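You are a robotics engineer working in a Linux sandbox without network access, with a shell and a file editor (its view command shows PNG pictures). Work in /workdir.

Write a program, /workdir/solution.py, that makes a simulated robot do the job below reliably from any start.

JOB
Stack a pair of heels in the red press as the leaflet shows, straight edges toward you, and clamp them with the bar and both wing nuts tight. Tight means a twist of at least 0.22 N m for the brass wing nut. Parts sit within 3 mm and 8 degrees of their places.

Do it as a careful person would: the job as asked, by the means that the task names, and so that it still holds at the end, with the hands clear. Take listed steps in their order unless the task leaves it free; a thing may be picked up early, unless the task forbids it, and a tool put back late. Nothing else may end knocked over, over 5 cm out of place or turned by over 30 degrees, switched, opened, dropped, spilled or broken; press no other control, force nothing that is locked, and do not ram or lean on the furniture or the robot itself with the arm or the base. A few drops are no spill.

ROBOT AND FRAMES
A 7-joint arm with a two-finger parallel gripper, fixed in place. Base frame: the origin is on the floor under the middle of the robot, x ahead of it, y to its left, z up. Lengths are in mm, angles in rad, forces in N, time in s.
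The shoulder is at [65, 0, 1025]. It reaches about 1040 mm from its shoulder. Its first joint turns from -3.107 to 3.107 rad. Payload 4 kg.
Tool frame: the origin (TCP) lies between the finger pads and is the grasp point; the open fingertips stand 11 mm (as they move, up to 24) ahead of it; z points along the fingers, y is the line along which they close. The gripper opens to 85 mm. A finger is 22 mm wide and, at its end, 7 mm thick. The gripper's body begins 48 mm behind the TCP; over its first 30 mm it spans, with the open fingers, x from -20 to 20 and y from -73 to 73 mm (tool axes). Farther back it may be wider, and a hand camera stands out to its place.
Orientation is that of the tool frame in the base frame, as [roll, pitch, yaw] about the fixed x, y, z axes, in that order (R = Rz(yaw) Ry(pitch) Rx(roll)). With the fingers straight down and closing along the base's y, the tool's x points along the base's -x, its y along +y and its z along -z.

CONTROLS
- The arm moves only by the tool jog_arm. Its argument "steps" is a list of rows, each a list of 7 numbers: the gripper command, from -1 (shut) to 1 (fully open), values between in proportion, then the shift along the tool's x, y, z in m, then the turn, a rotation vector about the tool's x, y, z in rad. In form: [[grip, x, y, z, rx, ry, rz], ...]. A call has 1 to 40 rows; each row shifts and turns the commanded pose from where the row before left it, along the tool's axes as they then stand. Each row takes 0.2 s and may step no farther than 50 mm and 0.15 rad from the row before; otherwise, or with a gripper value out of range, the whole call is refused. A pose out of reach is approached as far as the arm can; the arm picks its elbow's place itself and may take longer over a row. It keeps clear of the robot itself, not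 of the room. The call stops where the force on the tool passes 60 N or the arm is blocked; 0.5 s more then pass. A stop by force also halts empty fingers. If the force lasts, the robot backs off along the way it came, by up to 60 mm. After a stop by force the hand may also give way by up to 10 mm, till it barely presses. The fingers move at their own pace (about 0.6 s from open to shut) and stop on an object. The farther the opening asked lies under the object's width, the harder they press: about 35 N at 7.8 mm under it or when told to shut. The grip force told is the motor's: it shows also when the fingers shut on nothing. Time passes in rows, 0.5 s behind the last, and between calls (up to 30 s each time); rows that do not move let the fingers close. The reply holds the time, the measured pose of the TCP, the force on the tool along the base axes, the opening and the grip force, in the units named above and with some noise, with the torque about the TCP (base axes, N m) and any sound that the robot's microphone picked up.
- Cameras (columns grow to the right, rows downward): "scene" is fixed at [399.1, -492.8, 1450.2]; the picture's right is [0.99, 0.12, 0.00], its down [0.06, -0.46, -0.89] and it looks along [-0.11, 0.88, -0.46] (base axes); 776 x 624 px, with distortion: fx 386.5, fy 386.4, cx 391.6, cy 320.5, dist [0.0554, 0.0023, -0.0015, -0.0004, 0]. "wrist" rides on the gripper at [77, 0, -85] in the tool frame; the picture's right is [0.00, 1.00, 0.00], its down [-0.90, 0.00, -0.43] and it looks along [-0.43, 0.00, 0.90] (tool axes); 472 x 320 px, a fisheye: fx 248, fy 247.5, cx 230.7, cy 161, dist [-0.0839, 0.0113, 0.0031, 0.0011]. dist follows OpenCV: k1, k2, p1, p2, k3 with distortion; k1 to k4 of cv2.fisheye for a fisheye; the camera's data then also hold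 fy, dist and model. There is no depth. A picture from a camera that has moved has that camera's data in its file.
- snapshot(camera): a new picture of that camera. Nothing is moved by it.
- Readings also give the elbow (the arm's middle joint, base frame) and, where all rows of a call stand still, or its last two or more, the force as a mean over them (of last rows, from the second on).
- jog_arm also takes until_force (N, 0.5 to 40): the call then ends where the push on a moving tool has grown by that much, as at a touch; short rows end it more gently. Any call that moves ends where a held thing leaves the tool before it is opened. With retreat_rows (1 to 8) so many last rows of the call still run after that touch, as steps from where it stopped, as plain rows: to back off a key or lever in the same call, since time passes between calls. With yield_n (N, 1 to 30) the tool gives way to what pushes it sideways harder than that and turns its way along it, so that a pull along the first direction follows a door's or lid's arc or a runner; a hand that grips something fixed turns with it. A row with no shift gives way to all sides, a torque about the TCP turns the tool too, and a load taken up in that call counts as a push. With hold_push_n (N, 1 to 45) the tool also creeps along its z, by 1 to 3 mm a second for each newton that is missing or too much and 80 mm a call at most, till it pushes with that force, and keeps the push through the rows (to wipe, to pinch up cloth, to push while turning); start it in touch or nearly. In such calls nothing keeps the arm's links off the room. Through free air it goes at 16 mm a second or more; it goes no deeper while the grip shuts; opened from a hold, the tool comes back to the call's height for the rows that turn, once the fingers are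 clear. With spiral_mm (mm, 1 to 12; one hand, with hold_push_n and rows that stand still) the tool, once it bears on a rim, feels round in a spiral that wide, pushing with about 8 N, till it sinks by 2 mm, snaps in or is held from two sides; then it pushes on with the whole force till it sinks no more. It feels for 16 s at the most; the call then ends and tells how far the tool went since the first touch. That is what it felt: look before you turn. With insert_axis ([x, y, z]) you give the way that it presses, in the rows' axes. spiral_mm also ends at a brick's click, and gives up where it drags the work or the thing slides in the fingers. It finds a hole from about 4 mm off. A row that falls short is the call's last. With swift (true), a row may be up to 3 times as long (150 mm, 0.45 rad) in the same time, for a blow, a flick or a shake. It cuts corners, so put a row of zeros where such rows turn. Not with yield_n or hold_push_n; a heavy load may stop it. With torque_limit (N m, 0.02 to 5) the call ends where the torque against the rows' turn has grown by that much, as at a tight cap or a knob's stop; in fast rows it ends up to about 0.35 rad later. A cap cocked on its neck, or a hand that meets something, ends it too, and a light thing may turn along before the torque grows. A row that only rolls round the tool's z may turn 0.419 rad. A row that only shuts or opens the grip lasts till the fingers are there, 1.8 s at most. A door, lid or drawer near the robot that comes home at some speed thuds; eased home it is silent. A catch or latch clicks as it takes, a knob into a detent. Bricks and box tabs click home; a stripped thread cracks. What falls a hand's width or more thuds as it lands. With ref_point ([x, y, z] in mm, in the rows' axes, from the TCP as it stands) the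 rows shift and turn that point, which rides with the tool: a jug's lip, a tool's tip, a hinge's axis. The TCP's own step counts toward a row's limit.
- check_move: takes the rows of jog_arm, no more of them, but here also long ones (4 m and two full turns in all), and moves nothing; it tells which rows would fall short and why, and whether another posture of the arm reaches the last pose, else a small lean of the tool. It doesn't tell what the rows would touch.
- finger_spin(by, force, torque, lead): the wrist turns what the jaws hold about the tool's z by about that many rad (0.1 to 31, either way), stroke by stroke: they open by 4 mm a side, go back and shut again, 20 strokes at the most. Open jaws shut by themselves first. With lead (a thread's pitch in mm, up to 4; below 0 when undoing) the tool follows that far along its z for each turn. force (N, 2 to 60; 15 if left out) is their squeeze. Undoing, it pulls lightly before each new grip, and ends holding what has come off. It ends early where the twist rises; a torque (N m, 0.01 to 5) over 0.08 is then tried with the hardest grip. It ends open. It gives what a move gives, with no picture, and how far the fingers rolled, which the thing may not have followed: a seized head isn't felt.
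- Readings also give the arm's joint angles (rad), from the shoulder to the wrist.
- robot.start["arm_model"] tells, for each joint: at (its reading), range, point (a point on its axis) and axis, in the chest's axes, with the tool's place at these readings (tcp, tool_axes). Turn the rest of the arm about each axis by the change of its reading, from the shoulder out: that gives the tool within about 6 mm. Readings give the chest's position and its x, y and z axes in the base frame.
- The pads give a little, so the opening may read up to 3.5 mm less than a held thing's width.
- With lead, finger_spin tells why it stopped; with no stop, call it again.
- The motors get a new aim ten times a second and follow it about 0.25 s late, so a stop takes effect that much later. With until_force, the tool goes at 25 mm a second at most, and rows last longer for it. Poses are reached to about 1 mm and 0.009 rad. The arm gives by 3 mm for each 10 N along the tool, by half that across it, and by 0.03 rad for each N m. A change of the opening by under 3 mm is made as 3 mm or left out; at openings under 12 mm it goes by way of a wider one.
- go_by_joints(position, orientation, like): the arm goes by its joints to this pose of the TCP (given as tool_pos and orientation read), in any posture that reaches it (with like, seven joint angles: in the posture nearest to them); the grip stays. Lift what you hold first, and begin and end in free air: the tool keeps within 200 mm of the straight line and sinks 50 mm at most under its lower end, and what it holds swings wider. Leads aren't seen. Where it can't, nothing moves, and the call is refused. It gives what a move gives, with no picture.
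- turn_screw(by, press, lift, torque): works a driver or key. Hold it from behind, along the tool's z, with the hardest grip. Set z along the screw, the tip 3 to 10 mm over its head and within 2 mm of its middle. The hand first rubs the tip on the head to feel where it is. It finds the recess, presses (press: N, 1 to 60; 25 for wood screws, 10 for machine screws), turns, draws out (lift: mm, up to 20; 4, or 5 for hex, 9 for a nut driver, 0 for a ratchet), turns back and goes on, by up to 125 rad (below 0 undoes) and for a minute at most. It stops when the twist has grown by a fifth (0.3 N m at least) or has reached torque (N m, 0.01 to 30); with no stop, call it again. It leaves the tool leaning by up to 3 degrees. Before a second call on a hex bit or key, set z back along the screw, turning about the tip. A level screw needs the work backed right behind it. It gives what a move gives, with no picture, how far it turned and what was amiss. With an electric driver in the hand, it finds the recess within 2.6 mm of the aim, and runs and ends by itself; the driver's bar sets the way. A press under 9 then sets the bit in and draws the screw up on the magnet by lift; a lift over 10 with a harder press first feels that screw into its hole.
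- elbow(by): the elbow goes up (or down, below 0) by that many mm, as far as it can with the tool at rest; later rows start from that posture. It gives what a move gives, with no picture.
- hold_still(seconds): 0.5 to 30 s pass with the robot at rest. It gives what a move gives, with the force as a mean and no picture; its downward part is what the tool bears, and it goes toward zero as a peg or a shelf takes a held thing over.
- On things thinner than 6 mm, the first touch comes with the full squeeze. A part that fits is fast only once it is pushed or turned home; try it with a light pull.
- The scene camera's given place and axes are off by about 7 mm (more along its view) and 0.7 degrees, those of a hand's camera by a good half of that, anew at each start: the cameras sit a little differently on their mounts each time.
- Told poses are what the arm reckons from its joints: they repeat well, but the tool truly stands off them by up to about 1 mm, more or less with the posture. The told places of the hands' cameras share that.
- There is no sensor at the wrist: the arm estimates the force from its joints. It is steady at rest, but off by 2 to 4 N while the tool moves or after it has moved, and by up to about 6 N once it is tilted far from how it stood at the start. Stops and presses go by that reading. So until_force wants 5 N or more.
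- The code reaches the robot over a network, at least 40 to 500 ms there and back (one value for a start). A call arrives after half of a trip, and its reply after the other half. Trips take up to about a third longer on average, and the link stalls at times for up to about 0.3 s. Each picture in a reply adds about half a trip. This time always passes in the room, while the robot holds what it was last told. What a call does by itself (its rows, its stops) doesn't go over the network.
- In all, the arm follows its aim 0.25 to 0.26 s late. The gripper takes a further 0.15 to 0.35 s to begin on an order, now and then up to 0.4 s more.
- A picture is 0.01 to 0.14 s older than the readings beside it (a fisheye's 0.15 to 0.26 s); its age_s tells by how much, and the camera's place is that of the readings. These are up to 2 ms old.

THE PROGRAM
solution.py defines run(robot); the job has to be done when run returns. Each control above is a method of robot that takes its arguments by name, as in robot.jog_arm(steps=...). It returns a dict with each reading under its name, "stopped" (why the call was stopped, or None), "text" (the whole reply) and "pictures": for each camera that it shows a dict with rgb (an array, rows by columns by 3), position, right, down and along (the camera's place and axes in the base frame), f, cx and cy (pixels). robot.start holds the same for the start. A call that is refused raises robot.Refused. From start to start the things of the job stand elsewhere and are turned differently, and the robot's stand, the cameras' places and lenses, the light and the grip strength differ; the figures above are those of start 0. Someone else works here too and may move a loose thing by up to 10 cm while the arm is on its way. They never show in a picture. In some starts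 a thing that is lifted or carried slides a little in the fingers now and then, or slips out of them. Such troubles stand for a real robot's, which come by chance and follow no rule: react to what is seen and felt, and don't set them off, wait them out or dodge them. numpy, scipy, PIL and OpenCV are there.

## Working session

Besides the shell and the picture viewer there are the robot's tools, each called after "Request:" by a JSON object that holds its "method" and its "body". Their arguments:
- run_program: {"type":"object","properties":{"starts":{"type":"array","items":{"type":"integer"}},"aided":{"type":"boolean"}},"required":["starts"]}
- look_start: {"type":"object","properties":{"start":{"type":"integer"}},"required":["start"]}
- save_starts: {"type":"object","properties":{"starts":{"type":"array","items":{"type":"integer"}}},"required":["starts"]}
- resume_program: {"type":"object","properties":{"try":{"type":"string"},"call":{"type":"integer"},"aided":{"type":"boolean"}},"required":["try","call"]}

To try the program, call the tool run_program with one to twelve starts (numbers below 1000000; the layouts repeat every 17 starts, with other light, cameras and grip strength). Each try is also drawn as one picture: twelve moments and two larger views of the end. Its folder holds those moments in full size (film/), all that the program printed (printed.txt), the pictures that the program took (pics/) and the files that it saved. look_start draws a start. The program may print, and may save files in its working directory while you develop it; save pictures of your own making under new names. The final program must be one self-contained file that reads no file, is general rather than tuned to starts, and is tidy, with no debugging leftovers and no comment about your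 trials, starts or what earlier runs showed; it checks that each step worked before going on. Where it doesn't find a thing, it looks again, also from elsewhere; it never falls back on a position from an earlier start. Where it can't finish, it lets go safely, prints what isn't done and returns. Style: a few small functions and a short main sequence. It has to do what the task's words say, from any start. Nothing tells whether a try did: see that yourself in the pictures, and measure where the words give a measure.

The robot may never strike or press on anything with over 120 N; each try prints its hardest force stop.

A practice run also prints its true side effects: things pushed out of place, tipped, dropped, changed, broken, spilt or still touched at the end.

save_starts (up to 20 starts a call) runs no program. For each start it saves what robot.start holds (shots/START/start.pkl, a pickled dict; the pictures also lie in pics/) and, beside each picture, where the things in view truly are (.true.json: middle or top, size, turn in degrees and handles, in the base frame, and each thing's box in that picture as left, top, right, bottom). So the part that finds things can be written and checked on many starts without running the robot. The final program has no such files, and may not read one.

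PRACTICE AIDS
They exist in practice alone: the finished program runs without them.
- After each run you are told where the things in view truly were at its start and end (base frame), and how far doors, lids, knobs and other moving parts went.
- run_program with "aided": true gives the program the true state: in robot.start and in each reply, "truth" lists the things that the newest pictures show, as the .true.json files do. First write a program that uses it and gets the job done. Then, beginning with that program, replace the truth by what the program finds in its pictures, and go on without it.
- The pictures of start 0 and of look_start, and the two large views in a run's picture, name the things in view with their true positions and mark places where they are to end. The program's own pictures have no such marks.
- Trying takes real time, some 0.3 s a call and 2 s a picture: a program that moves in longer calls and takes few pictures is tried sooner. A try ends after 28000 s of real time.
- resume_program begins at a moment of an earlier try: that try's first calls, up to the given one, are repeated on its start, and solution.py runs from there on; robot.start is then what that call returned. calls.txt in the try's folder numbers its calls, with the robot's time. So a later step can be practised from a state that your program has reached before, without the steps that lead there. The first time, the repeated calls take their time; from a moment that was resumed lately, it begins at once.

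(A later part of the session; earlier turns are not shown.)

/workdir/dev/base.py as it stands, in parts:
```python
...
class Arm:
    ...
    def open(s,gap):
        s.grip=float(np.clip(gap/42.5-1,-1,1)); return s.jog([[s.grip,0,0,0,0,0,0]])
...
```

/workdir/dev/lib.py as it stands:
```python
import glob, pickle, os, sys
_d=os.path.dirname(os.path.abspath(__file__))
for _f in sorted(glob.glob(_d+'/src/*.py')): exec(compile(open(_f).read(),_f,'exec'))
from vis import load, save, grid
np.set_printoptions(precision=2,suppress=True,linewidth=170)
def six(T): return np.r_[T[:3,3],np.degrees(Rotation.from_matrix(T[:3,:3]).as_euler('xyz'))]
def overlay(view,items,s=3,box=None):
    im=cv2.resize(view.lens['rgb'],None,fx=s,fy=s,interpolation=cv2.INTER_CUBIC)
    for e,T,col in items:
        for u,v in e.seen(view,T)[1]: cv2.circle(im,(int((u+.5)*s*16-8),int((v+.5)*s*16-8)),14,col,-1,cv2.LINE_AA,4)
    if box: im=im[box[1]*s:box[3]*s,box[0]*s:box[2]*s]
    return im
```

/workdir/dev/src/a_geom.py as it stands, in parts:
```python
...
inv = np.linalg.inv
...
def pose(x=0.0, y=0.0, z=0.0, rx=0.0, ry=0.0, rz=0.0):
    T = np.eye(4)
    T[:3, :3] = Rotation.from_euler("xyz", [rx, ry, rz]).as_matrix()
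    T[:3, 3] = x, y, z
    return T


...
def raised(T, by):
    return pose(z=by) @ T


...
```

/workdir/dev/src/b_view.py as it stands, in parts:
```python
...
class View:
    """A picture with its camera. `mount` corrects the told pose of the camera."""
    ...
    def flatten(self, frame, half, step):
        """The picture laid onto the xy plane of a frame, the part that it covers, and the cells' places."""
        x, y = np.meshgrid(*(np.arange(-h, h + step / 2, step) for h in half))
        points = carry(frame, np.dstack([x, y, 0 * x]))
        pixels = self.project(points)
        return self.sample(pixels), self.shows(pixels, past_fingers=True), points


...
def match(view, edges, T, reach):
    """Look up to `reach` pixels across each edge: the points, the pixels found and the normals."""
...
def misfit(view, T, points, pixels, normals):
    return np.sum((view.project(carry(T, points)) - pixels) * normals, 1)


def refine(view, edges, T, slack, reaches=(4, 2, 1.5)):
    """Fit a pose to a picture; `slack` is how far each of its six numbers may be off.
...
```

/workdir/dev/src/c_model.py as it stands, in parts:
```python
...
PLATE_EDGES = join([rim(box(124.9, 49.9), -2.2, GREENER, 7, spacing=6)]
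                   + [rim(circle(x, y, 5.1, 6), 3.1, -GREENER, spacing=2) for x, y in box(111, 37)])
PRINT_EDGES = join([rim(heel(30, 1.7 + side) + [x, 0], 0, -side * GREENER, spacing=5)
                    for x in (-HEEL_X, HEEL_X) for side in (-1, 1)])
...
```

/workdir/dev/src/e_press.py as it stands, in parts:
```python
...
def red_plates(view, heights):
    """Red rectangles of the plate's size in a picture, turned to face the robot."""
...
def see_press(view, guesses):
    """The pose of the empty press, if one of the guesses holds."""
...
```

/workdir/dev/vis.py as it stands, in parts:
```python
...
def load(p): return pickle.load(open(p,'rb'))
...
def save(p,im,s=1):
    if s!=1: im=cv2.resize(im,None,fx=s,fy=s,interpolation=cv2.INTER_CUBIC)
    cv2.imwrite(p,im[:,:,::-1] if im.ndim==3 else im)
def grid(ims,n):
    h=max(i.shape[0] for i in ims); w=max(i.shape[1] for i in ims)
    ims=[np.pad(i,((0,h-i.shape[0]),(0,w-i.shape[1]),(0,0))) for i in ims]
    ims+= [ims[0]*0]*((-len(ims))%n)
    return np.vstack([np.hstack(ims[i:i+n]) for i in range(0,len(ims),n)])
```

```bash
cd /workdir/dev && cat src/c_model.py src/d_hand.py src/e_press.py; cat e6.py; nproc; free -g
```

```text
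# ---------------------------------------------------------------- the things

PLATE, LIFT, BAR = 12.0, 8.0, 12.0        # thicknesses
HEEL_X, STUD_X = 39.0, 96.0               # where heels and studs stand on the plate
PIN_TOP, STUD_TOP = 31.0, 52.0
LAYERS = {"cream": 30.0, "orange": 28.5, "brown": 27.0, "black": 25.5}   # radii, lowest lift first


def box(x, y):
    return np.array([(x, -y), (x, y), (-x, y), (-x, -y)], float)


def circle(x, y, radius, count=12):
    angles = PI / 6 + np.arange(count) * 2 * PI / count
    return np.c_[x + radius * np.cos(angles), y + radius * np.sin(angles)]


def heel(radius, grown=0.0):
    """The outline of a lift: the origin between its holes, the straight edge toward -y."""
    angles, corner = np.linspace(0, PI, 25), 0.936 * radius + grown
    back = np.c_[np.cos(angles), np.sin(angles)] * (radius + grown) + [0, 2]
    return np.vstack([back, [(-corner, -27 - grown), (corner, -27 - grown)]])


def join(edges):
    return sum(edges[1:], edges[0])


BRIGHTER, GREENER = np.full(3, 1 / 3), np.array([0, 1.0, 0])
PLATE_EDGES = join([rim(box(124.9, 49.9), -2.2, GREENER, 7, spacing=6)]
                   + [rim(circle(x, y, 5.1, 6), 3.1, -GREENER, spacing=2) for x, y in box(111, 37)])
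PRINT_EDGES = join([rim(heel(30, 1.7 + side) + [x, 0], 0, -side * GREENER, spacing=5)
                    for x in (-HEEL_X, HEEL_X) for side in (-1, 1)])


def lift_edges(kind):
    return join([rim(heel(LAYERS[kind]), LIFT, depth=LIFT, spacing=4)]
                + [rim(circle(x, 0, 2.4), LIFT, BRIGHTER) for x in (-13, 13)])


BAR_EDGES = join([rim(box(113, 17), BAR, depth=BAR, spacing=6)]
                 + [rim(circle(x, 0, 4.6, 16), BAR, BRIGHTER) for x in (-STUD_X, STUD_X)])


# ---------------------------------------------------------------- the arm

SHOULDER, WRIST = np.array([60.0, 0, 1025]), 310.0      # the wrist lies this far behind the TCP
CAMERA = np.array([76.6, 0, -85])


def fingertip(gap):
    """How far the fingertips stand ahead of the TCP."""
    return np.interp(gap, [0, 21, 38, 51, 60, 70, 85], [24.2, 24.4, 22.8, 20.9, 18.9, 16.2, 11.1])


def bearing(T):
    return np.arctan2(T[1, 3] - SHOULDER[1], T[0, 3] - SHOULDER[0])


def wrist_turn(T):
    """About where the last joint stands at this pose: 0 with the camera away from the robot."""
    return wrap(heading(T) - bearing(T) - PI)


def in_reach(T):
    stretch = np.linalg.norm(carry(T, [0, 0, -WRIST]) - SHOULDER)
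    return 265 < stretch < 715 and abs(wrist_turn(T)) < 2.85


def looking_at(point, distance, yaw, lean=0.0):
    """The tool pose that has a point in the open upper part of the hand camera's picture."""
    T = downward(yaw, lean)
    T[:3, 3] = point - carry(T, CAMERA + distance * np.array([-0.2, 0, 0.98]))
    return T


class Hand:
    """The robot's tool. `aim` is the commanded pose and `pose` the measured one."""

    def __init__(self, robot):
        self.robot, self.mount = robot, np.eye(4)
        self.read(robot.start)
        self.opening = min(self.gap, 85.0)
        self.offset = robot.start["pictures"]["wrist"]["position"] - carry(self.pose, CAMERA)

    def read(self, reply):
        self.reply, self.gap = reply, reply["finger_gap"]
        self.aim = self.pose = pose(*reply["tool_pos"], *reply["orientation"])

    def look(self):
        return View(self.robot.snapshot(camera="wrist")["pictures"]["wrist"], self.offset, self.mount)

    def path(self, goal, pace, spin=0.14):
        """Poses from the aim to a goal, turning the way round that the last joint allows."""
        start, joint = self.aim, self.reply["joint angles"][6]
        turn = wrap(heading(goal) - heading(start))
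        if abs(turn) > 0.4:
            turn = (wrist_turn(goal) - joint - wrap(wrist_turn(start) - joint)
                    + wrap(bearing(goal) - bearing(start)))
        tilts = [Rotation.from_matrix((pose(rz=-heading(T)) @ T)[:3, :3]) for T in (start, goal)]
        tilt, shift = (tilts[0].inv() * tilts[1]).as_rotvec(), (goal - start)[:3, 3]
        count = int(max(np.linalg.norm(shift) / pace, (abs(turn) + np.linalg.norm(tilt)) / spin)) + 1
        poses = []
        for s in np.arange(1, count + 1) / count:
            T = pose(*start[:3, 3] + s * shift, rz=heading(start) + s * turn)
            T[:3, :3] = T[:3, :3] @ (tilts[0] * Rotation.from_rotvec(s * tilt)).as_matrix()
            poses.append(T)
        return poses

    def rows(self, poses):
        steps = [inv(A) @ B for A, B in zip([self.aim, *poses], poses)]
        return [np.r_[self.opening / 42.5 - 1, S[:3, 3] / 1000,
                      Rotation.from_matrix(S[:3, :3]).as_rotvec()].tolist() for S in steps]

    def follow(self, poses, **options):
        """Runs through poses; tells why the arm stopped short, if it did."""
        for i in range(0, len(poses), 40):
            part = poses[i:i + 40]
            self.read(self.robot.jog_arm(steps=self.rows(part), **options))
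            if self.reply["stopped"]:
                return self.reply["stopped"]
            if np.linalg.norm((self.pose - part[-1])[:3, 3]) < 4:
                self.aim = part[-1]
        return None

    def go(self, *goals, pace=40):
        for goal in goals:
            stopped = self.follow(self.path(goal, pace))
            if stopped or np.linalg.norm((self.pose - goal)[:3, 3]) > 6:
                raise Trouble(f"the arm did not get there ({stopped or 'out of reach'})")

    def feel(self, goal, force=6, pace=2):
        """Moves gently toward a goal; true if it touched something on the way."""
        return bool(self.follow(self.path(goal, pace), until_force=force))

    def grip(self, opening):
        self.opening = float(np.clip(opening, 0, 85))
        self.follow([self.aim])

    def unwind(self, goal):
        """Goes to a pose high over the bench with the elbow up and the wrist in mid range."""
        like = [bearing(goal), 0.6, 0, 1.35, 0, 1.2, wrist_turn(goal)]
        try:
            self.read(self.robot.go_by_joints(
                position=goal[:3, 3].tolist(), like=np.array(like).tolist(),
                orientation=Rotation.from_matrix(goal[:3, :3]).as_euler("xyz").tolist()))
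        except self.robot.Refused:
            pass
        self.go(goal)


# ---------------------------------------------------------------- finding the press

def stencil(outline, step, margin):
    """A kernel that gives the mean inside an outline less the mean of a band around it."""
    size = int((np.hypot(*outline.T).max() + margin) / step) + 2
    inside = np.zeros((2 * size + 1,) * 2, np.uint8)
    cv2.fillPoly(inside, [np.round((outline / step + size) * 16).astype(np.int32)], 1, shift=4)
    band = (ndimage.distance_transform_edt(1 - inside) * step <= margin) & (inside == 0)
    return (inside / inside.sum() - band / band.sum()).astype(np.float32)


def spots(likeness, outline, points, margin, turns, least):
    """Where an outline fits a map of likeness: (score, pose) pairs, the best first."""
    step = np.linalg.norm(points[0, 1] - points[0, 0])
    scores = np.array([cv2.filter2D(likeness.astype(np.float32), -1,
                                    stencil(outline @ pose(rz=turn)[:2, :2].T, step, margin),
                                    borderType=cv2.BORDER_CONSTANT) for turn in turns])
    best, zero = scores.max(0), np.arctan2(*(points[0, 1] - points[0, 0])[1::-1])
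    peaks = np.argwhere((best == ndimage.maximum_filter(best, int(30 / step))) & (best > least))
    found = [(best[i, j], pose(*points[i, j], rz=zero + turns[scores[:, i, j].argmax()])) for i, j in peaks]
    return sorted(found, key=lambda spot: -spot[0])


def red_plates(view, heights):
    """Red rectangles of the plate's size in a picture, turned to face the robot."""
    found = []
    for z in heights:
        rgb, seen, points = view.flatten(pose(400, 0, z), (600, 900), 6)
        red, green, blue = np.moveaxis(np.log(rgb + 4), -1, 0)
        likeness = np.clip((red - green - 1.5 * abs(green - blue) - 0.15) / 0.25, 0, 1) * seen
        found += spots(likeness, box(125, 50), points, 20, np.arange(0, PI, PI / 36), 0.35)
    found = [T for _, T in sorted(found, key=lambda spot: -spot[0])]
    return [T @ pose(rz=PI * (np.cos(heading(T) + PI / 2 - bearing(T)) < 0)) for T in found]


def see_press(view, guesses):
    """The pose of the empty press, if one of the guesses holds."""
    for guess in guesses:
        T, _ = refine(view, PLATE_EDGES, guess, [10, 10, 15, 0, 0, 0.1], (9, 6, 3))
        for turn in (0, PI):
            press, share = refine(view, PLATE_EDGES + PRINT_EDGES, T @ pose(rz=turn), [3, 3, 5, 0, 0, 0.03])
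            if share > 0.65:
                return press
    return None


def find_press(hand):
    """Looks from above at whatever might be the press, and then all round."""
    pictures = hand.robot.start["pictures"]
    level = 750.0     # a first guess of a workbench's height
    leads = [T[:3, 3] for name in ("scene", "wrist")
             for T in red_plates(View(pictures[name]), [level])[:2]]
    leads += [SHOULDER + [520 * np.cos(a), 520 * np.sin(a), level - SHOULDER[2]] for a in (0.7, 0, -0.7, 1.4)]
    for lead in leads:
        goal = looking_at([*lead[:2], level], 400, bearing(pose(*lead)) + PI, 0.2)
        if in_reach(goal):
            hand.unwind(goal)
            view = hand.look()
            press = see_press(view, red_plates(view, level + np.arange(-80, 81, 20))[:4])
            if press is not None:
                return press
    raise Trouble("the red press was not found")


def calibrate(hand, press):
    """Looks at the press from all sides to learn how the hand camera sits; gives the press's pose."""
    views, edges = [], PLATE_EDGES + PRINT_EDGES
    for turn, lean in ((0, 0.45), (-1.3, 0), (-2.5, 0), (-1.3, 0.4), (1.3, 0.4), (2.5, 0), (1.3, 0), (0, 0)):
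        hand.go(looking_at(press[:3, 3], 230, bearing(press) + PI + turn, lean))
        view = hand.look()
        seen = see_press(view, [press])
        if seen is not None:
            views.append((view, match(view, edges, seen, 1.5)))
    if len(views) < 5:
        raise Trouble("the press is not seen well enough")

    def errors(x):
        for view, _ in views:
            view.pose = view.told @ pose(*x[:6])
        return np.concatenate([misfit(view, press @ pose(*x[6:9], rz=x[9]), *found) for view, found in views])

    x = least_squares(errors, np.zeros(10), loss="soft_l1", x_scale="jac").x
    hand.mount = pose(*x[:6])
    return press @ pose(*x[6:9], rz=x[9])

def run(robot):
    hand=Hand(robot)
    p=find_press(hand); print(six(p),hand.reply['joint angles'],hand.reply['t'])
    press=calibrate(hand,p); print(six(press),six(hand.mount),hand.offset,hand.reply['joint angles'],hand.reply['t'])
    pickle.dump(press,open('press.pkl','wb'))
    for x,y in ((-160,-90),(-160,110),(160,110),(160,-90)):
        g=looking_at(carry(press,[x,y,-12]),360,heading(press)-PI/2,0.2)
        for k in range(20):
            if in_reach(g): break
            g[:2,3]*=0.98
        hand.go(g); hand.look(); print(k,hand.reply['joint angles'])
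2
               total        used        free      shared  buff/cache   available
Mem:               3           0           3           0           0           3
Swap:              0           0           0
```

View /workdir/start0/pics/000_scene.png

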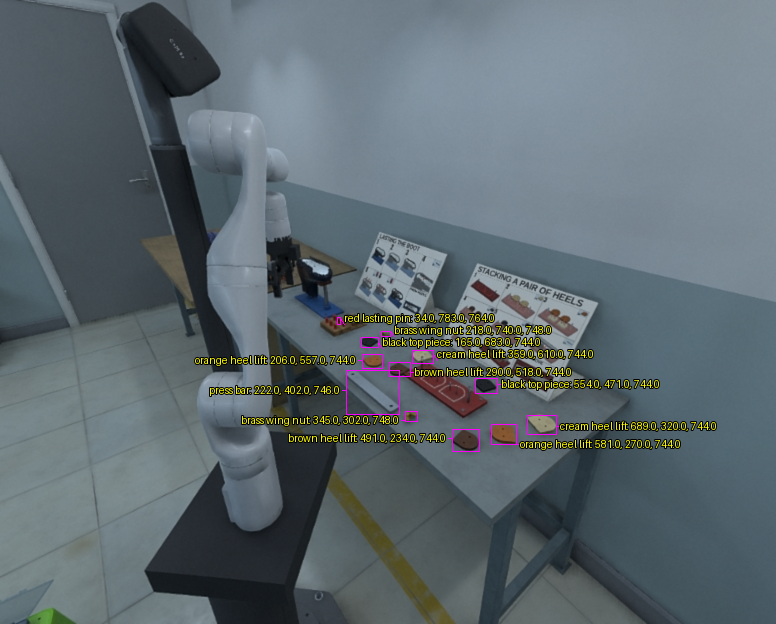

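```bash
cd /workdir/dev && cat vis.py ba.py fitlib.py; ls ../runs/008_start0; cat ../runs/008_start0/printed.txt
cat > t2.py <<'EOF'
from lib import *
def views(d,who):
    return [pickle.load(open(f,'rb')) for f in sorted(glob.glob(f'{d}/v*_{who}.pkl'))]
d='../runs/008_start'+sys.argv[1]
v=views(d,'find_press')[-1]; V=View(v['pic'],v['offset'])
p=see_press(V, red_plates(V, 750 + np.arange(-80, 81, 20))[:4]); print(six(p))
ims=[]
for v in views(d,'calibrate'):
    V=View(v['pic'],v['offset']); s=see_press(V,[p]); print(None if s is None else six(s))
    ims.append(overlay(V,[(PLATE_EDGES+PRINT_EDGES,s if s is not None else p,(0,255,0))],2))
save('/tmp/a.png',grid(ims,2) if True else ims[0])
EOF
python3 t2.py 0
```

```text
import numpy as np, cv2, pickle
def load(p): return pickle.load(open(p,'rb'))
def project(c, P):
    P=np.asarray(P,float); d=P-c['position']
    x=d@c['right']; y=d@c['down']; z=d@c['along']
    k=c['dist']
    if c['model']=='fisheye':
        r=np.hypot(x,y)+1e-9; th=np.arctan2(r,z); t2=th*th
        s=th*(1+t2*(k[0]+t2*(k[1]+t2*(k[2]+t2*k[3]))))/r
        return np.stack([c['f']*x*s+c['cx'], c['fy']*y*s+c['cy']],-1)
    x=x/z;y=y/z;r2=x*x+y*y; g=1+r2*(k[0]+r2*(k[1]+r2*k[4]))
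    xd=x*g+2*k[2]*x*y+k[3]*(r2+2*x*x); yd=y*g+k[2]*(r2+2*y*y)+2*k[3]*x*y
    return np.stack([c['f']*xd+c['cx'], c['fy']*yd+c['cy']],-1)
def plane(c, o, ex, ey, w, h, res):
    u,v=np.meshgrid((np.arange(int(w/res))+.5)*res-w/2,(np.arange(int(h/res))+.5)*res-h/2)
    P=np.asarray(o,float)+u[...,None]*np.asarray(ex)+v[...,None]*np.asarray(ey)
    m=project(c,P).astype(np.float32)
    return cv2.remap(c['rgb'],m[...,0],m[...,1],cv2.INTER_CUBIC)
def save(p,im,s=1):
    if s!=1: im=cv2.resize(im,None,fx=s,fy=s,interpolation=cv2.INTER_CUBIC)
    cv2.imwrite(p,im[:,:,::-1] if im.ndim==3 else im)
def grid(ims,n):
    h=max(i.shape[0] for i in ims); w=max(i.shape[1] for i in ims)
    ims=[np.pad(i,((0,h-i.shape[0]),(0,w-i.shape[1]),(0,0))) for i in ims]
    ims+= [ims[0]*0]*((-len(ims))%n)
    return np.vstack([np.hstack(ims[i:i+n]) for i in range(0,len(ims),n)])
from vis import *
from scipy.optimize import least_squares
from scipy.spatial.transform import Rotation as Rot
from scipy.ndimage import map_coordinates
np.set_printoptions(precision=3,suppress=True,linewidth=150)
def rays(c,uv):
    x=(uv[...,0]-c['cx'])/c['f']; y=(uv[...,1]-c['cy'])/c['fy']; r=np.hypot(x,y)+1e-12; k=c['dist']; th=r.copy()
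    for _ in range(8):
        t2=th*th; th=r/(1+t2*(k[0]+t2*(k[1]+t2*(k[2]+t2*k[3]))))
    s=np.sin(th)/r
    return np.stack([x*s,y*s,np.cos(th)],-1)
def corr(c,h):
    A=np.stack([c['right'],c['down'],c['along']],1)
    u,_,vt=np.linalg.svd(A);A=u@vt
    d=dict(c); d['position']=c['position']+A@h[:3]; B=A@Rot.from_rotvec(h[3:6]).as_matrix()
    d['right'],d['down'],d['along']=B.T; d['A']=B
    return d
def outline(s):
    a,b,c,a2,y0,sp=s
    t=np.linspace(0,np.pi,31); u=np.linspace(0.08,.92,10)[:,None]
    P=[np.c_[a*np.cos(t),y0+b*np.sin(t)]]; N=[np.c_[b*np.cos(t),a*np.sin(t)]]
    for p,q in [((-a,y0),(-a2,-c)),((-a2,-c),(a2,-c)),((a2,-c),(a,y0))]:
        p,q=np.array(p),np.array(q); P.append(p+u*(q-p)); N.append(np.tile([(q-p)[1],-(q-p)[0]],(len(u),1)))
    P=np.vstack(P);N=np.vstack(N);N/=np.linalg.norm(N,axis=1)[:,None]
    return np.vstack([P-[sp,0],P+[sp,0]]),np.vstack([N,N])
def frame(q):
    return q[:3],Rot.from_euler('z',q[3]).as_matrix()
def ridge(c,q,s,w):
    P,N=outline(s); o,R=frame(q); t=np.arange(-w-2,w+2.01,0.2)
    Q=P[:,None]+t[None,:,None]*N[:,None]
    W=o+Q@R[:,:2].T; uv=project(c,W)
    g=c['rgb'][...,1].astype(float)
    pr=map_coordinates(g,[uv[...,1],uv[...,0]],order=3)
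    from scipy.ndimage import gaussian_filter1d
    sm=gaussian_filter1d(pr,3,axis=1)
    sc=sm[:,10:-10]-np.maximum(sm[:,:-20],sm[:,20:])
    i=np.clip(sc.argmax(1),1,sc.shape[1]-2); n=np.arange(len(i))
    j=i+10
    for _ in range(3):
        j=np.clip(j+(sm[n,j+1]>sm[n,j])-1*(sm[n,j-1]>sm[n,j]),2,len(t)-3)
    d=np.clip(.5*(sm[n,j-1]-sm[n,j+1])/(sm[n,j-1]-2*sm[n,j]+sm[n,j+1]-1e-9),-1,1)
    off=t[j]+.2*d
    ok=sc.max(1)>15
    return np.where(ok)[0],rays(c,project(c,o+(P+off[:,None]*N)@R[:,:2].T))[ok]
def resid(c,q,s,idx,ry):
    P,N=outline(s);o,R=frame(q); d=ry@c['A'].T; W=c['position']+d*((o[2]-c['position'][2])/d[:,2])[:,None]
    return ((((W-o)@R)[:,:2]-P[idx])*N[idx]).sum(1)
if __name__=='__main__':
    D='../runs/004_start14/'
    names=[f'v{i}' for i in range(14)]+[f's{i}' for i in range(4)]
    cs=[load(D+n+'.pkl') for n in names]
    x=np.r_[np.zeros(6),433,372,752,-np.pi/4,32,33,28,30,1,39]
    x[6:8]=np.array([435,390])+10*np.array([1,-1])/2**.5-13*np.array([1,1])/2**.5
    for w in (9,6,3,1.5,1,1):
        ms=[ridge(corr(c,x[:6]),x[6:10],x[10:],w) for c in cs]
        def F(x): return np.r_[np.concatenate([resid(corr(c,x[:6]),x[6:10],x[10:],*m) for c,m in zip(cs,ms)]),(x[12]-28)*10,(x[10:]-[32,33,28,30,1,39])*(3 if w>2 else 0)]
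        r=least_squares(F,x,loss='soft_l1',f_scale=.2,x_scale='jac'); x=r.x
        print(w,x,np.std(r.fun),np.median(abs(r.fun)))
    for n,c,m in zip(names,cs,ms):
        def G(d):
            q=x[6:10]+d; return resid(corr(c,x[:6]),q,x[10:],*m)
        r=least_squares(G,np.zeros(4),loss='soft_l1',f_scale=.2); print(n,len(m[0]),r.x,np.median(abs(r.fun)))
    np.save('x14.npy',x)
from lib import *
def hexa(cx,cy,r,n=6): return [(cx+r*np.cos(a),cy+r*np.sin(a)) for a in PI/6+np.arange(n)*2*PI/n]
def add(es):
    e=es[0]
    for x in es[1:]: e=e+x
    return e
def fitp(make,p,V,Ts,reaches=(3,2,1.5,1.5),free=None):
    n=len(p); Ts=list(Ts); k=0 if free is None else 6
    for reach in reaches:
        e=make(p); idx=[];fs=[]
        for v,T in zip(V,Ts):
            pts,px,nn=match(v,e,T,reach); allp=e.seen(v,T)[0]
            i=np.array([np.argmin(np.abs(allp-q).sum(1)) for q in pts],int); idx.append(i); fs.append((px,nn))
        p0=np.r_[p,np.zeros(k*len(V))]
        def TT(p): return [T@pose(*p[n+6*j:n+6*j+6]*free) for j,T in enumerate(Ts)] if k else Ts
        def F(p):
            e=make(p[:n])
            return np.concatenate([misfit(v,T,e.seen(v,T)[0][i],*f) for v,T,i,f in zip(V,TT(p),idx,fs)]+[(p-p0)*.05])
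        r=least_squares(F,p0,loss='cauchy',f_scale=.3,max_nfev=30); p=r.x[:n]; Ts=TT(r.x)
    print(p,np.median(abs(r.fun)),len(r.fun)); return p,Ts
calls.txt
film
film.png
pics
press.pkl
printed.txt
solution.py
v001_find_press.pkl
v002_calibrate.pkl
v003_calibrate.pkl
v004_calibrate.pkl
v005_calibrate.pkl
v006_calibrate.pkl
v007_calibrate.pkl
v008_calibrate.pkl
v009_calibrate.pkl
v010_run.pkl
v011_run.pkl
v012_run.pkl
v013_run.pkl
[438.11 445.75 755.83   0.     0.   -45.08] [0.738, 0.375, -0.182, 1.4, 0.084, 1.175, -0.068] 6.0
[433.08 440.47 751.26   0.     0.   -46.75] [-1.13  4.67  3.81 -0.08 -0.37  1.68] [ 0.1  -0.94 -1.2 ] [0.637, 0.75, -0.431, 1.316, 0.319, 1.147, -0.234] 32.4
0 [0.979, 0.374, -0.468, 1.614, 0.34, 1.052, -0.806]
0 [0.984, 0.813, -0.396, 0.846, 0.387, 1.356, -0.543]
0 [0.37, 0.717, -0.466, 1.051, 0.307, 1.236, -0.024]
0 [0.059, 0.258, -0.55, 1.777, 0.127, 0.944, 0.103]
[438.11 445.75 755.83   0.     0.   -45.08]
[437.17 443.41 755.13   0.     0.   -45.07]
[438.76 436.98 752.39   0.     0.   -45.07]
None
[437.27 437.28 754.42   0.     0.   -44.98]
[431.31 445.57 754.66   0.     0.   -45.2 ]
None
[429.84 445.2  752.73   0.     0.   -45.02]
[438.08 444.73 753.16   0.     0.   -44.93]
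```

View /tmp/a.png

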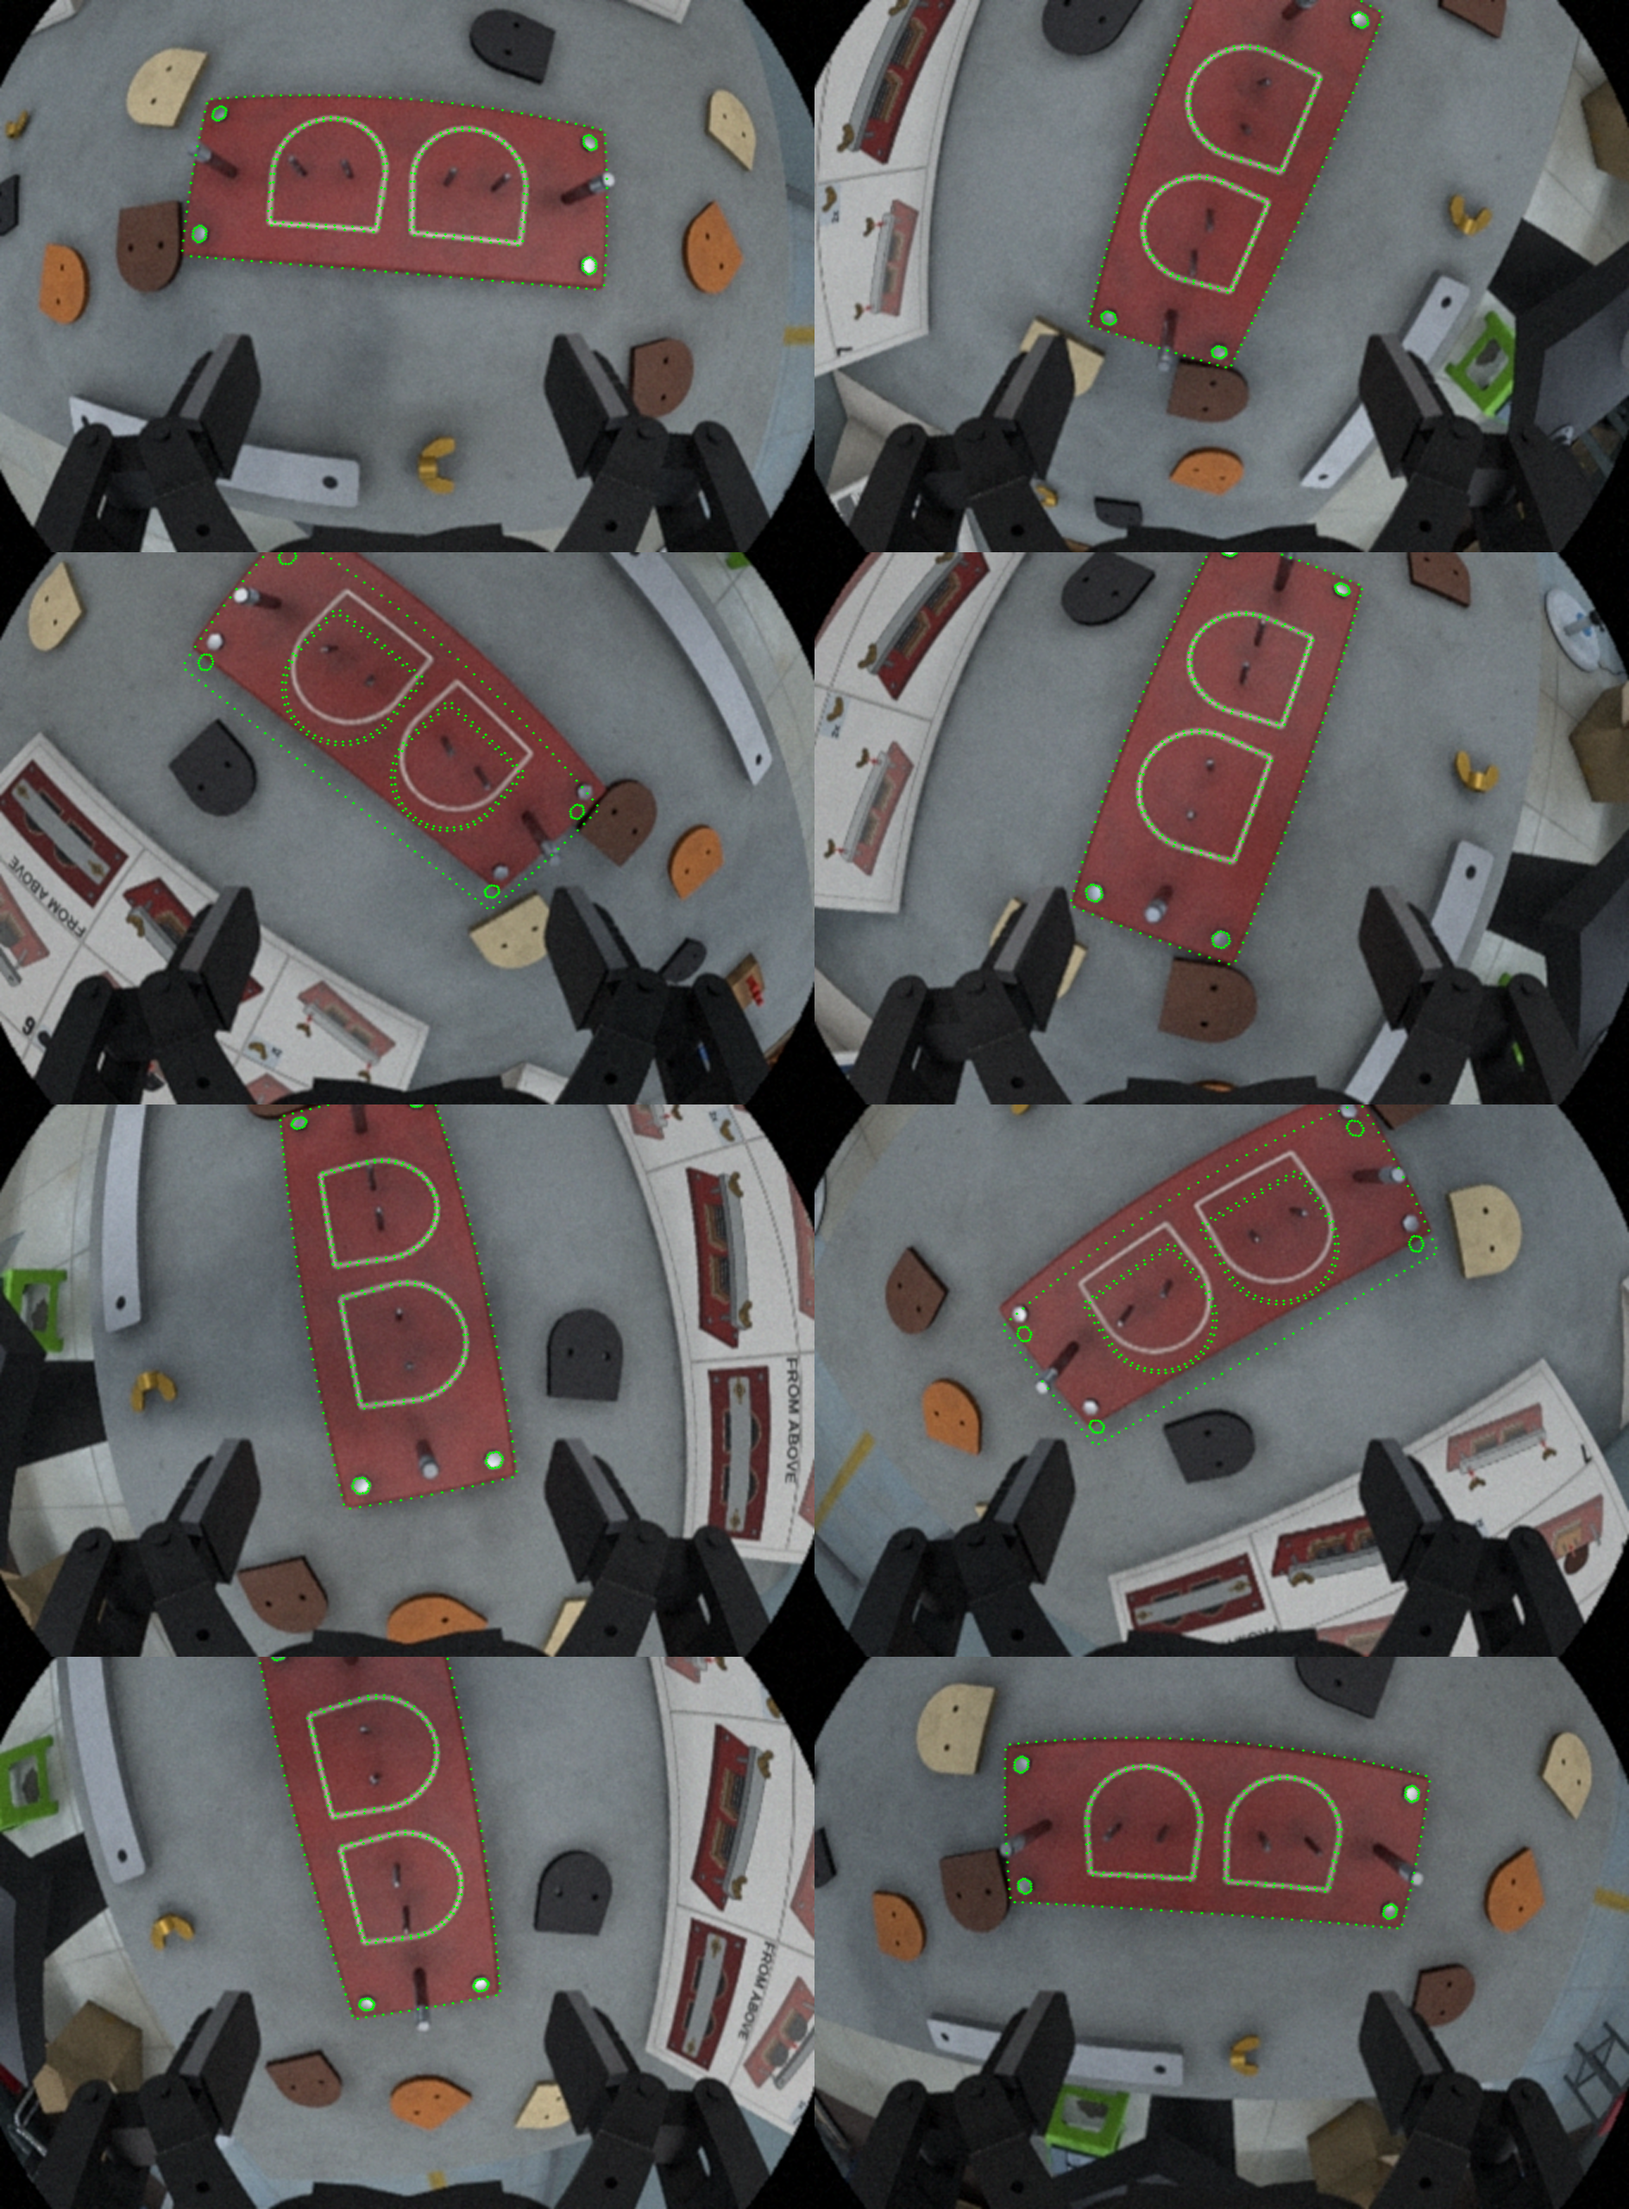

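```bash
cd /workdir/dev && cat >> lib.py <<'EOF'
import json
def views(d,who='*'):
    return [pickle.load(open(f,'rb')) for f in sorted(glob.glob(f'{d}/v*_{who}.pkl'))]
def truth(s):
    return json.load(open(sorted(glob.glob(f'{_d}/../shots/{s%17}/pics/*scene*.true.json'))[0]))
EOF
cat > t3.py <<'EOF'
from lib import *
import time
E=PLATE_EDGES+PRINT_EDGES
def solve(seen,press):
    scale=np.array([4,4,4,.007,.007,.007,30,30,30,.1])
    def errors(s):
        x=s*scale
        for view,_ in seen: view.pose=view.told@pose(*x[:6])
        return np.r_[np.concatenate([misfit(view,press@pose(*x[6:9],rz=x[9]),*f) for view,f in seen]),3*s]
    r=least_squares(errors,np.zeros(10)); x=r.x*scale
    return pose(*x[:6]),press@pose(*x[6:9],rz=x[9]),np.std(r.fun)
for s in (0,1,2,3,5,7,8,9,11,13,15,16):
    d=f'../runs/008_start{s}'; t0=time.time()
    v=views(d,'find_press')[-1]; V=View(v['pic'],v['offset'])
    p=see_press(V, red_plates(V, 750 + np.arange(-80, 81, 20))[:4])
    seen=[(V,match(V,E,p,1.5))]; mount=np.eye(4)
    for v in views(d,'calibrate')+views(d,'run'):
        V=View(v['pic'],v['offset'],mount); q=see_press(V,[p])
        if q is None: print('miss',end=' '); continue
        pts,px,nn=match(V,E,q,1.5); ok=abs(misfit(V,q,pts,px,nn))<0.8
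        seen.append((V,(pts[ok],px[ok],nn[ok]))); mount,p,sd=solve(seen,p)
    print(s,six(p),six(mount),round(sd,3),round(time.time()-t0,1))
    res=np.array([six(inv(p)@refine(V,E,p,[3,3,5,0,0,.03])[0]) for V,_ in seen]); print('    ',res.std(0),abs(res).max(0))
    pickle.dump((p,mount),open(d+'/cal.pkl','wb'))
EOF
python3 t3.py; ls ../shots/0 ../shots/0/pics
```

```text
0 [433.38 440.48 751.54   0.     0.   -45.16] [-1.51  2.94  2.72 -0.48  0.14  0.15] 0.563 2.5
     [0.55 0.68 0.73 0.   0.   0.09] [1.39 1.45 2.26 0.   0.   0.19]
1 [433.66 370.51 752.11   0.     0.   -45.2 ] [-3.01 -1.34 12.81 -0.44  0.04  0.16] 0.498 2.6
     [0.51 0.56 0.61 0.   0.   0.13] [1.4  1.67 1.36 0.   0.   0.33]
2 [362.58 511.12 751.76   0.     0.   -45.  ] [ 5.03 -0.15 -4.2  -0.14  0.48 -0.18] 0.446 2.4
     [0.39 0.32 0.37 0.   0.   0.06] [1.26 0.77 1.16 0.   0.   0.11]
3 [397.96 333.84 751.79   0.     0.   -45.06] [ 1.54 -0.61  2.22 -0.66  0.33  0.6 ] 0.477 2.5
     [0.33 0.34 0.46 0.   0.   0.04] [0.71 0.66 1.21 0.   0.   0.08]
5 [291.84 440.07 753.16   0.     0.   -45.03] [-0.7  -0.75 -3.73 -0.02 -0.11 -0.07] 0.347 2.1
     [0.2  0.21 0.3  0.   0.   0.06] [0.45 0.43 0.86 0.   0.   0.1 ]
7 [397.64 477.13 753.16   0.     0.   -44.91] [ 0.71 -1.07 -4.07  0.12  0.09 -0.39] 0.607 2.4
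     [0.7  0.53 0.68 0.   0.   0.12] [1.22 1.02 1.79 0.   0.   0.29]
8 [468.82 104.23 752.09   0.     0.   -90.07] [ 3.09  1.95  1.9   0.27 -0.35  0.24] 0.524 2.3
     [0.41 0.58 0.48 0.   0.   0.07] [1.01 1.27 1.42 0.   0.   0.18]
9 [397.76 475.66 753.61   0.     0.   -45.1 ] [-2.88  0.89 -9.01  0.02  0.09  0.14] 0.631 2.5
     [0.68 0.98 0.93 0.   0.   0.21] [1.66 2.59 2.83 0.   0.   0.39]
11 [362.95 440.39 754.03   0.     0.   -45.18] [-2.23 -0.52  0.67 -0.39 -0.4  -0.38] 0.584 2.5
     [0.55 0.9  0.65 0.   0.   0.12] [1.06 2.49 1.94 0.   0.   0.3 ]
13 [518.53  55.05 752.25   0.     0.   -90.01] [ 0.24  1.3   3.06 -0.64  0.09  0.07] 0.437 2.5
     [0.36 0.3  0.34 0.   0.   0.05] [0.68 0.5  0.95 0.   0.   0.11]
15 [398.5  476.01 752.41   0.     0.   -44.97] [ 0.74 -0.62 -2.83  0.09 -0.2   0.11] 0.427 2.3
     [0.36 0.33 0.48 0.   0.   0.05] [0.72 0.8  1.44 0.   0.   0.09]
16 [397.93 405.65 752.37   0.     0.   -45.04] [-2.15 -3.71  1.46 -0.03 -0.07  0.04] 0.397 2.4
     [0.36 0.35 0.38 0.   0.   0.09] [1.01 0.84 0.98 0.   0.   0.19]
../shots/0:
pics
start.pkl

../shots/0/pics:
000_scene.json
000_scene.png
000_scene.true.json
000_wrist.json
000_wrist.png
000_wrist.true.json
```

```bash
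cd /workdir/dev && cat > t4.py <<'EOF'
from lib import *
ims=[]
for s in map(int,sys.argv[1:]):
    d=f'../runs/008_start{s}'; p,mount=load(d+'/cal.pkl')
    acc=0;w=0
    for v in views(d,'run'):
        V=View(v['pic'],v['offset'],mount)
        rgb,seen,pts=V.flatten(raised(p,-12),(520,340),1.3)
        dist=np.linalg.norm(pts-V.pose[:3,3],axis=-1)
        k=seen*(300/dist)**30
        acc=acc+rgb*k[...,None]; w=w+k
    ims.append((acc/(w[...,None]+1e-30))[::-1].astype(np.uint8))
save('/tmp/a.png',grid(ims,2))
EOF
python3 t4.py 0 1 2 3 5 7; python3 -c "
from lib import *
t=truth(0); print(t if isinstance(t,dict) else t[:3])"
```

```text
{'time_s': 0.0, 'things': [{'name': 'cream heel lift', 'centre': [359.0, 610.0, 744.0], 'size': [60.0, 59.0, 8.0], 'yaw': 32.0, 'tilt': 0, 'foot_top_z': [740.0, 748.0], 'box': [412, 350, 433, 363]}, {'name': 'cream heel lift', 'centre': [689.0, 320.0, 744.0], 'size': [60.0, 59.0, 8.0], 'yaw': -67.0, 'tilt': 0, 'foot_top_z': [740.0, 748.0], 'box': [527, 415, 556, 434]}, {'name': 'orange heel lift', 'centre': [581.0, 270.0, 744.0], 'size': [57.0, 57.0, 8.0], 'yaw': 87.0, 'tilt': 0, 'foot_top_z': [740.0, 748.0], 'box': [491, 424, 516, 444]}, {'name': 'orange heel lift', 'centre': [206.0, 557.0, 744.0], 'size': [57.0, 57.0, 8.0], 'yaw': -143.0, 'tilt': 0, 'foot_top_z': [740.0, 748.0], 'box': [362, 354, 382, 368]}, {'name': 'brown heel lift', 'centre': [290.0, 518.0, 744.0], 'size': [54.0, 56.0, 8.0], 'yaw': 142.0, 'tilt': 0, 'foot_top_z': [740.0, 748.0], 'box': [389, 362, 410, 376]}, {'name': 'brown heel lift', 'centre': [491.0, 234.0, 744.0], 'size': [54.0, 56.0, 8.0], 'yaw': -126.0, 'tilt': 0, 'foot_top_z': [740.0, 748.0], 'box': [452, 429, 479, 451]}, {'name': 'black top piece', 'centre': [554.0, 471.0, 744.0], 'size': [51.0, 54.0, 8.0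], 'yaw': 30.0, 'tilt': 0, 'foot_top_z': [740.0, 748.0], 'box': [475, 378, 497, 393]}, {'name': 'black top piece', 'centre': [165.0, 683.0, 744.0], 'size': [51.0, 54.0, 8.0], 'yaw': 61.0, 'tilt': 0, 'foot_top_z': [740.0, 748.0], 'box': [361, 337, 378, 347]}, {'name': 'press bar', 'centre': [222.0, 402.0, 746.0], 'size': [226.0, 34.0, 12.0], 'yaw': 135.0, 'tilt': 0, 'foot_top_z': [740.0, 752.0], 'box': [346, 370, 399, 414]}, {'name': 'brass wing nut', 'centre': [218.0, 740.0, 748.0], 'size': [38.0, 17.0, 21.0], 'yaw': 147.0, 'tilt': 90, 'foot_top_z': [740.0, 757.0], 'box': [381, 331, 390, 336]}, {'name': 'brass wing nut', 'centre': [345.0, 302.0, 748.0], 'size': [38.0, 17.0, 21.0], 'yaw': 51.0, 'tilt': 90, 'foot_top_z': [740.0, 757.0], 'box': [405, 411, 417, 421]}, {'name': 'red lasting pin', 'centre': [32.0, 736.0, 764.0], 'size': [12.0, 12.0, 32.0], 'yaw': -45.0, 'tilt': 0, 'foot_top_z': [748.0, 780.0]}, {'name': 'red lasting pin', 'centre': [9.0, 759.0, 764.0], 'size': [12.0, 12.0, 32.0], 'yaw': -45.0, 'tilt': 0, 'foot_top_z': [748.0, 780.0]}, {'name': 'red lasting pin', 'centre': [56.0, 761.0, 764.0], 'size': [12.0, 12.0, 32.0], 'yaw': -45.0, 'tilt': 0, 'foot_top_z': [748.0, 780.0]}, {'name': 'red lasting pin', 'centre': [-14.0, 781.0, 764.0], 'size': [12.0, 12.0, 32.0], 'yaw': -45.0, 'tilt': 0, 'foot_top_z': [748.0, 780.0]}, {'name': 'red lasting pin', 'centre': [34.0, 783.0, 764.0], 'size': [12.0, 12.0, 32.0], 'yaw': -45.0, 'tilt': 0, 'foot_top_z': [748.0, 780.0], 'box': [337, 317, 340, 324]}]}
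```

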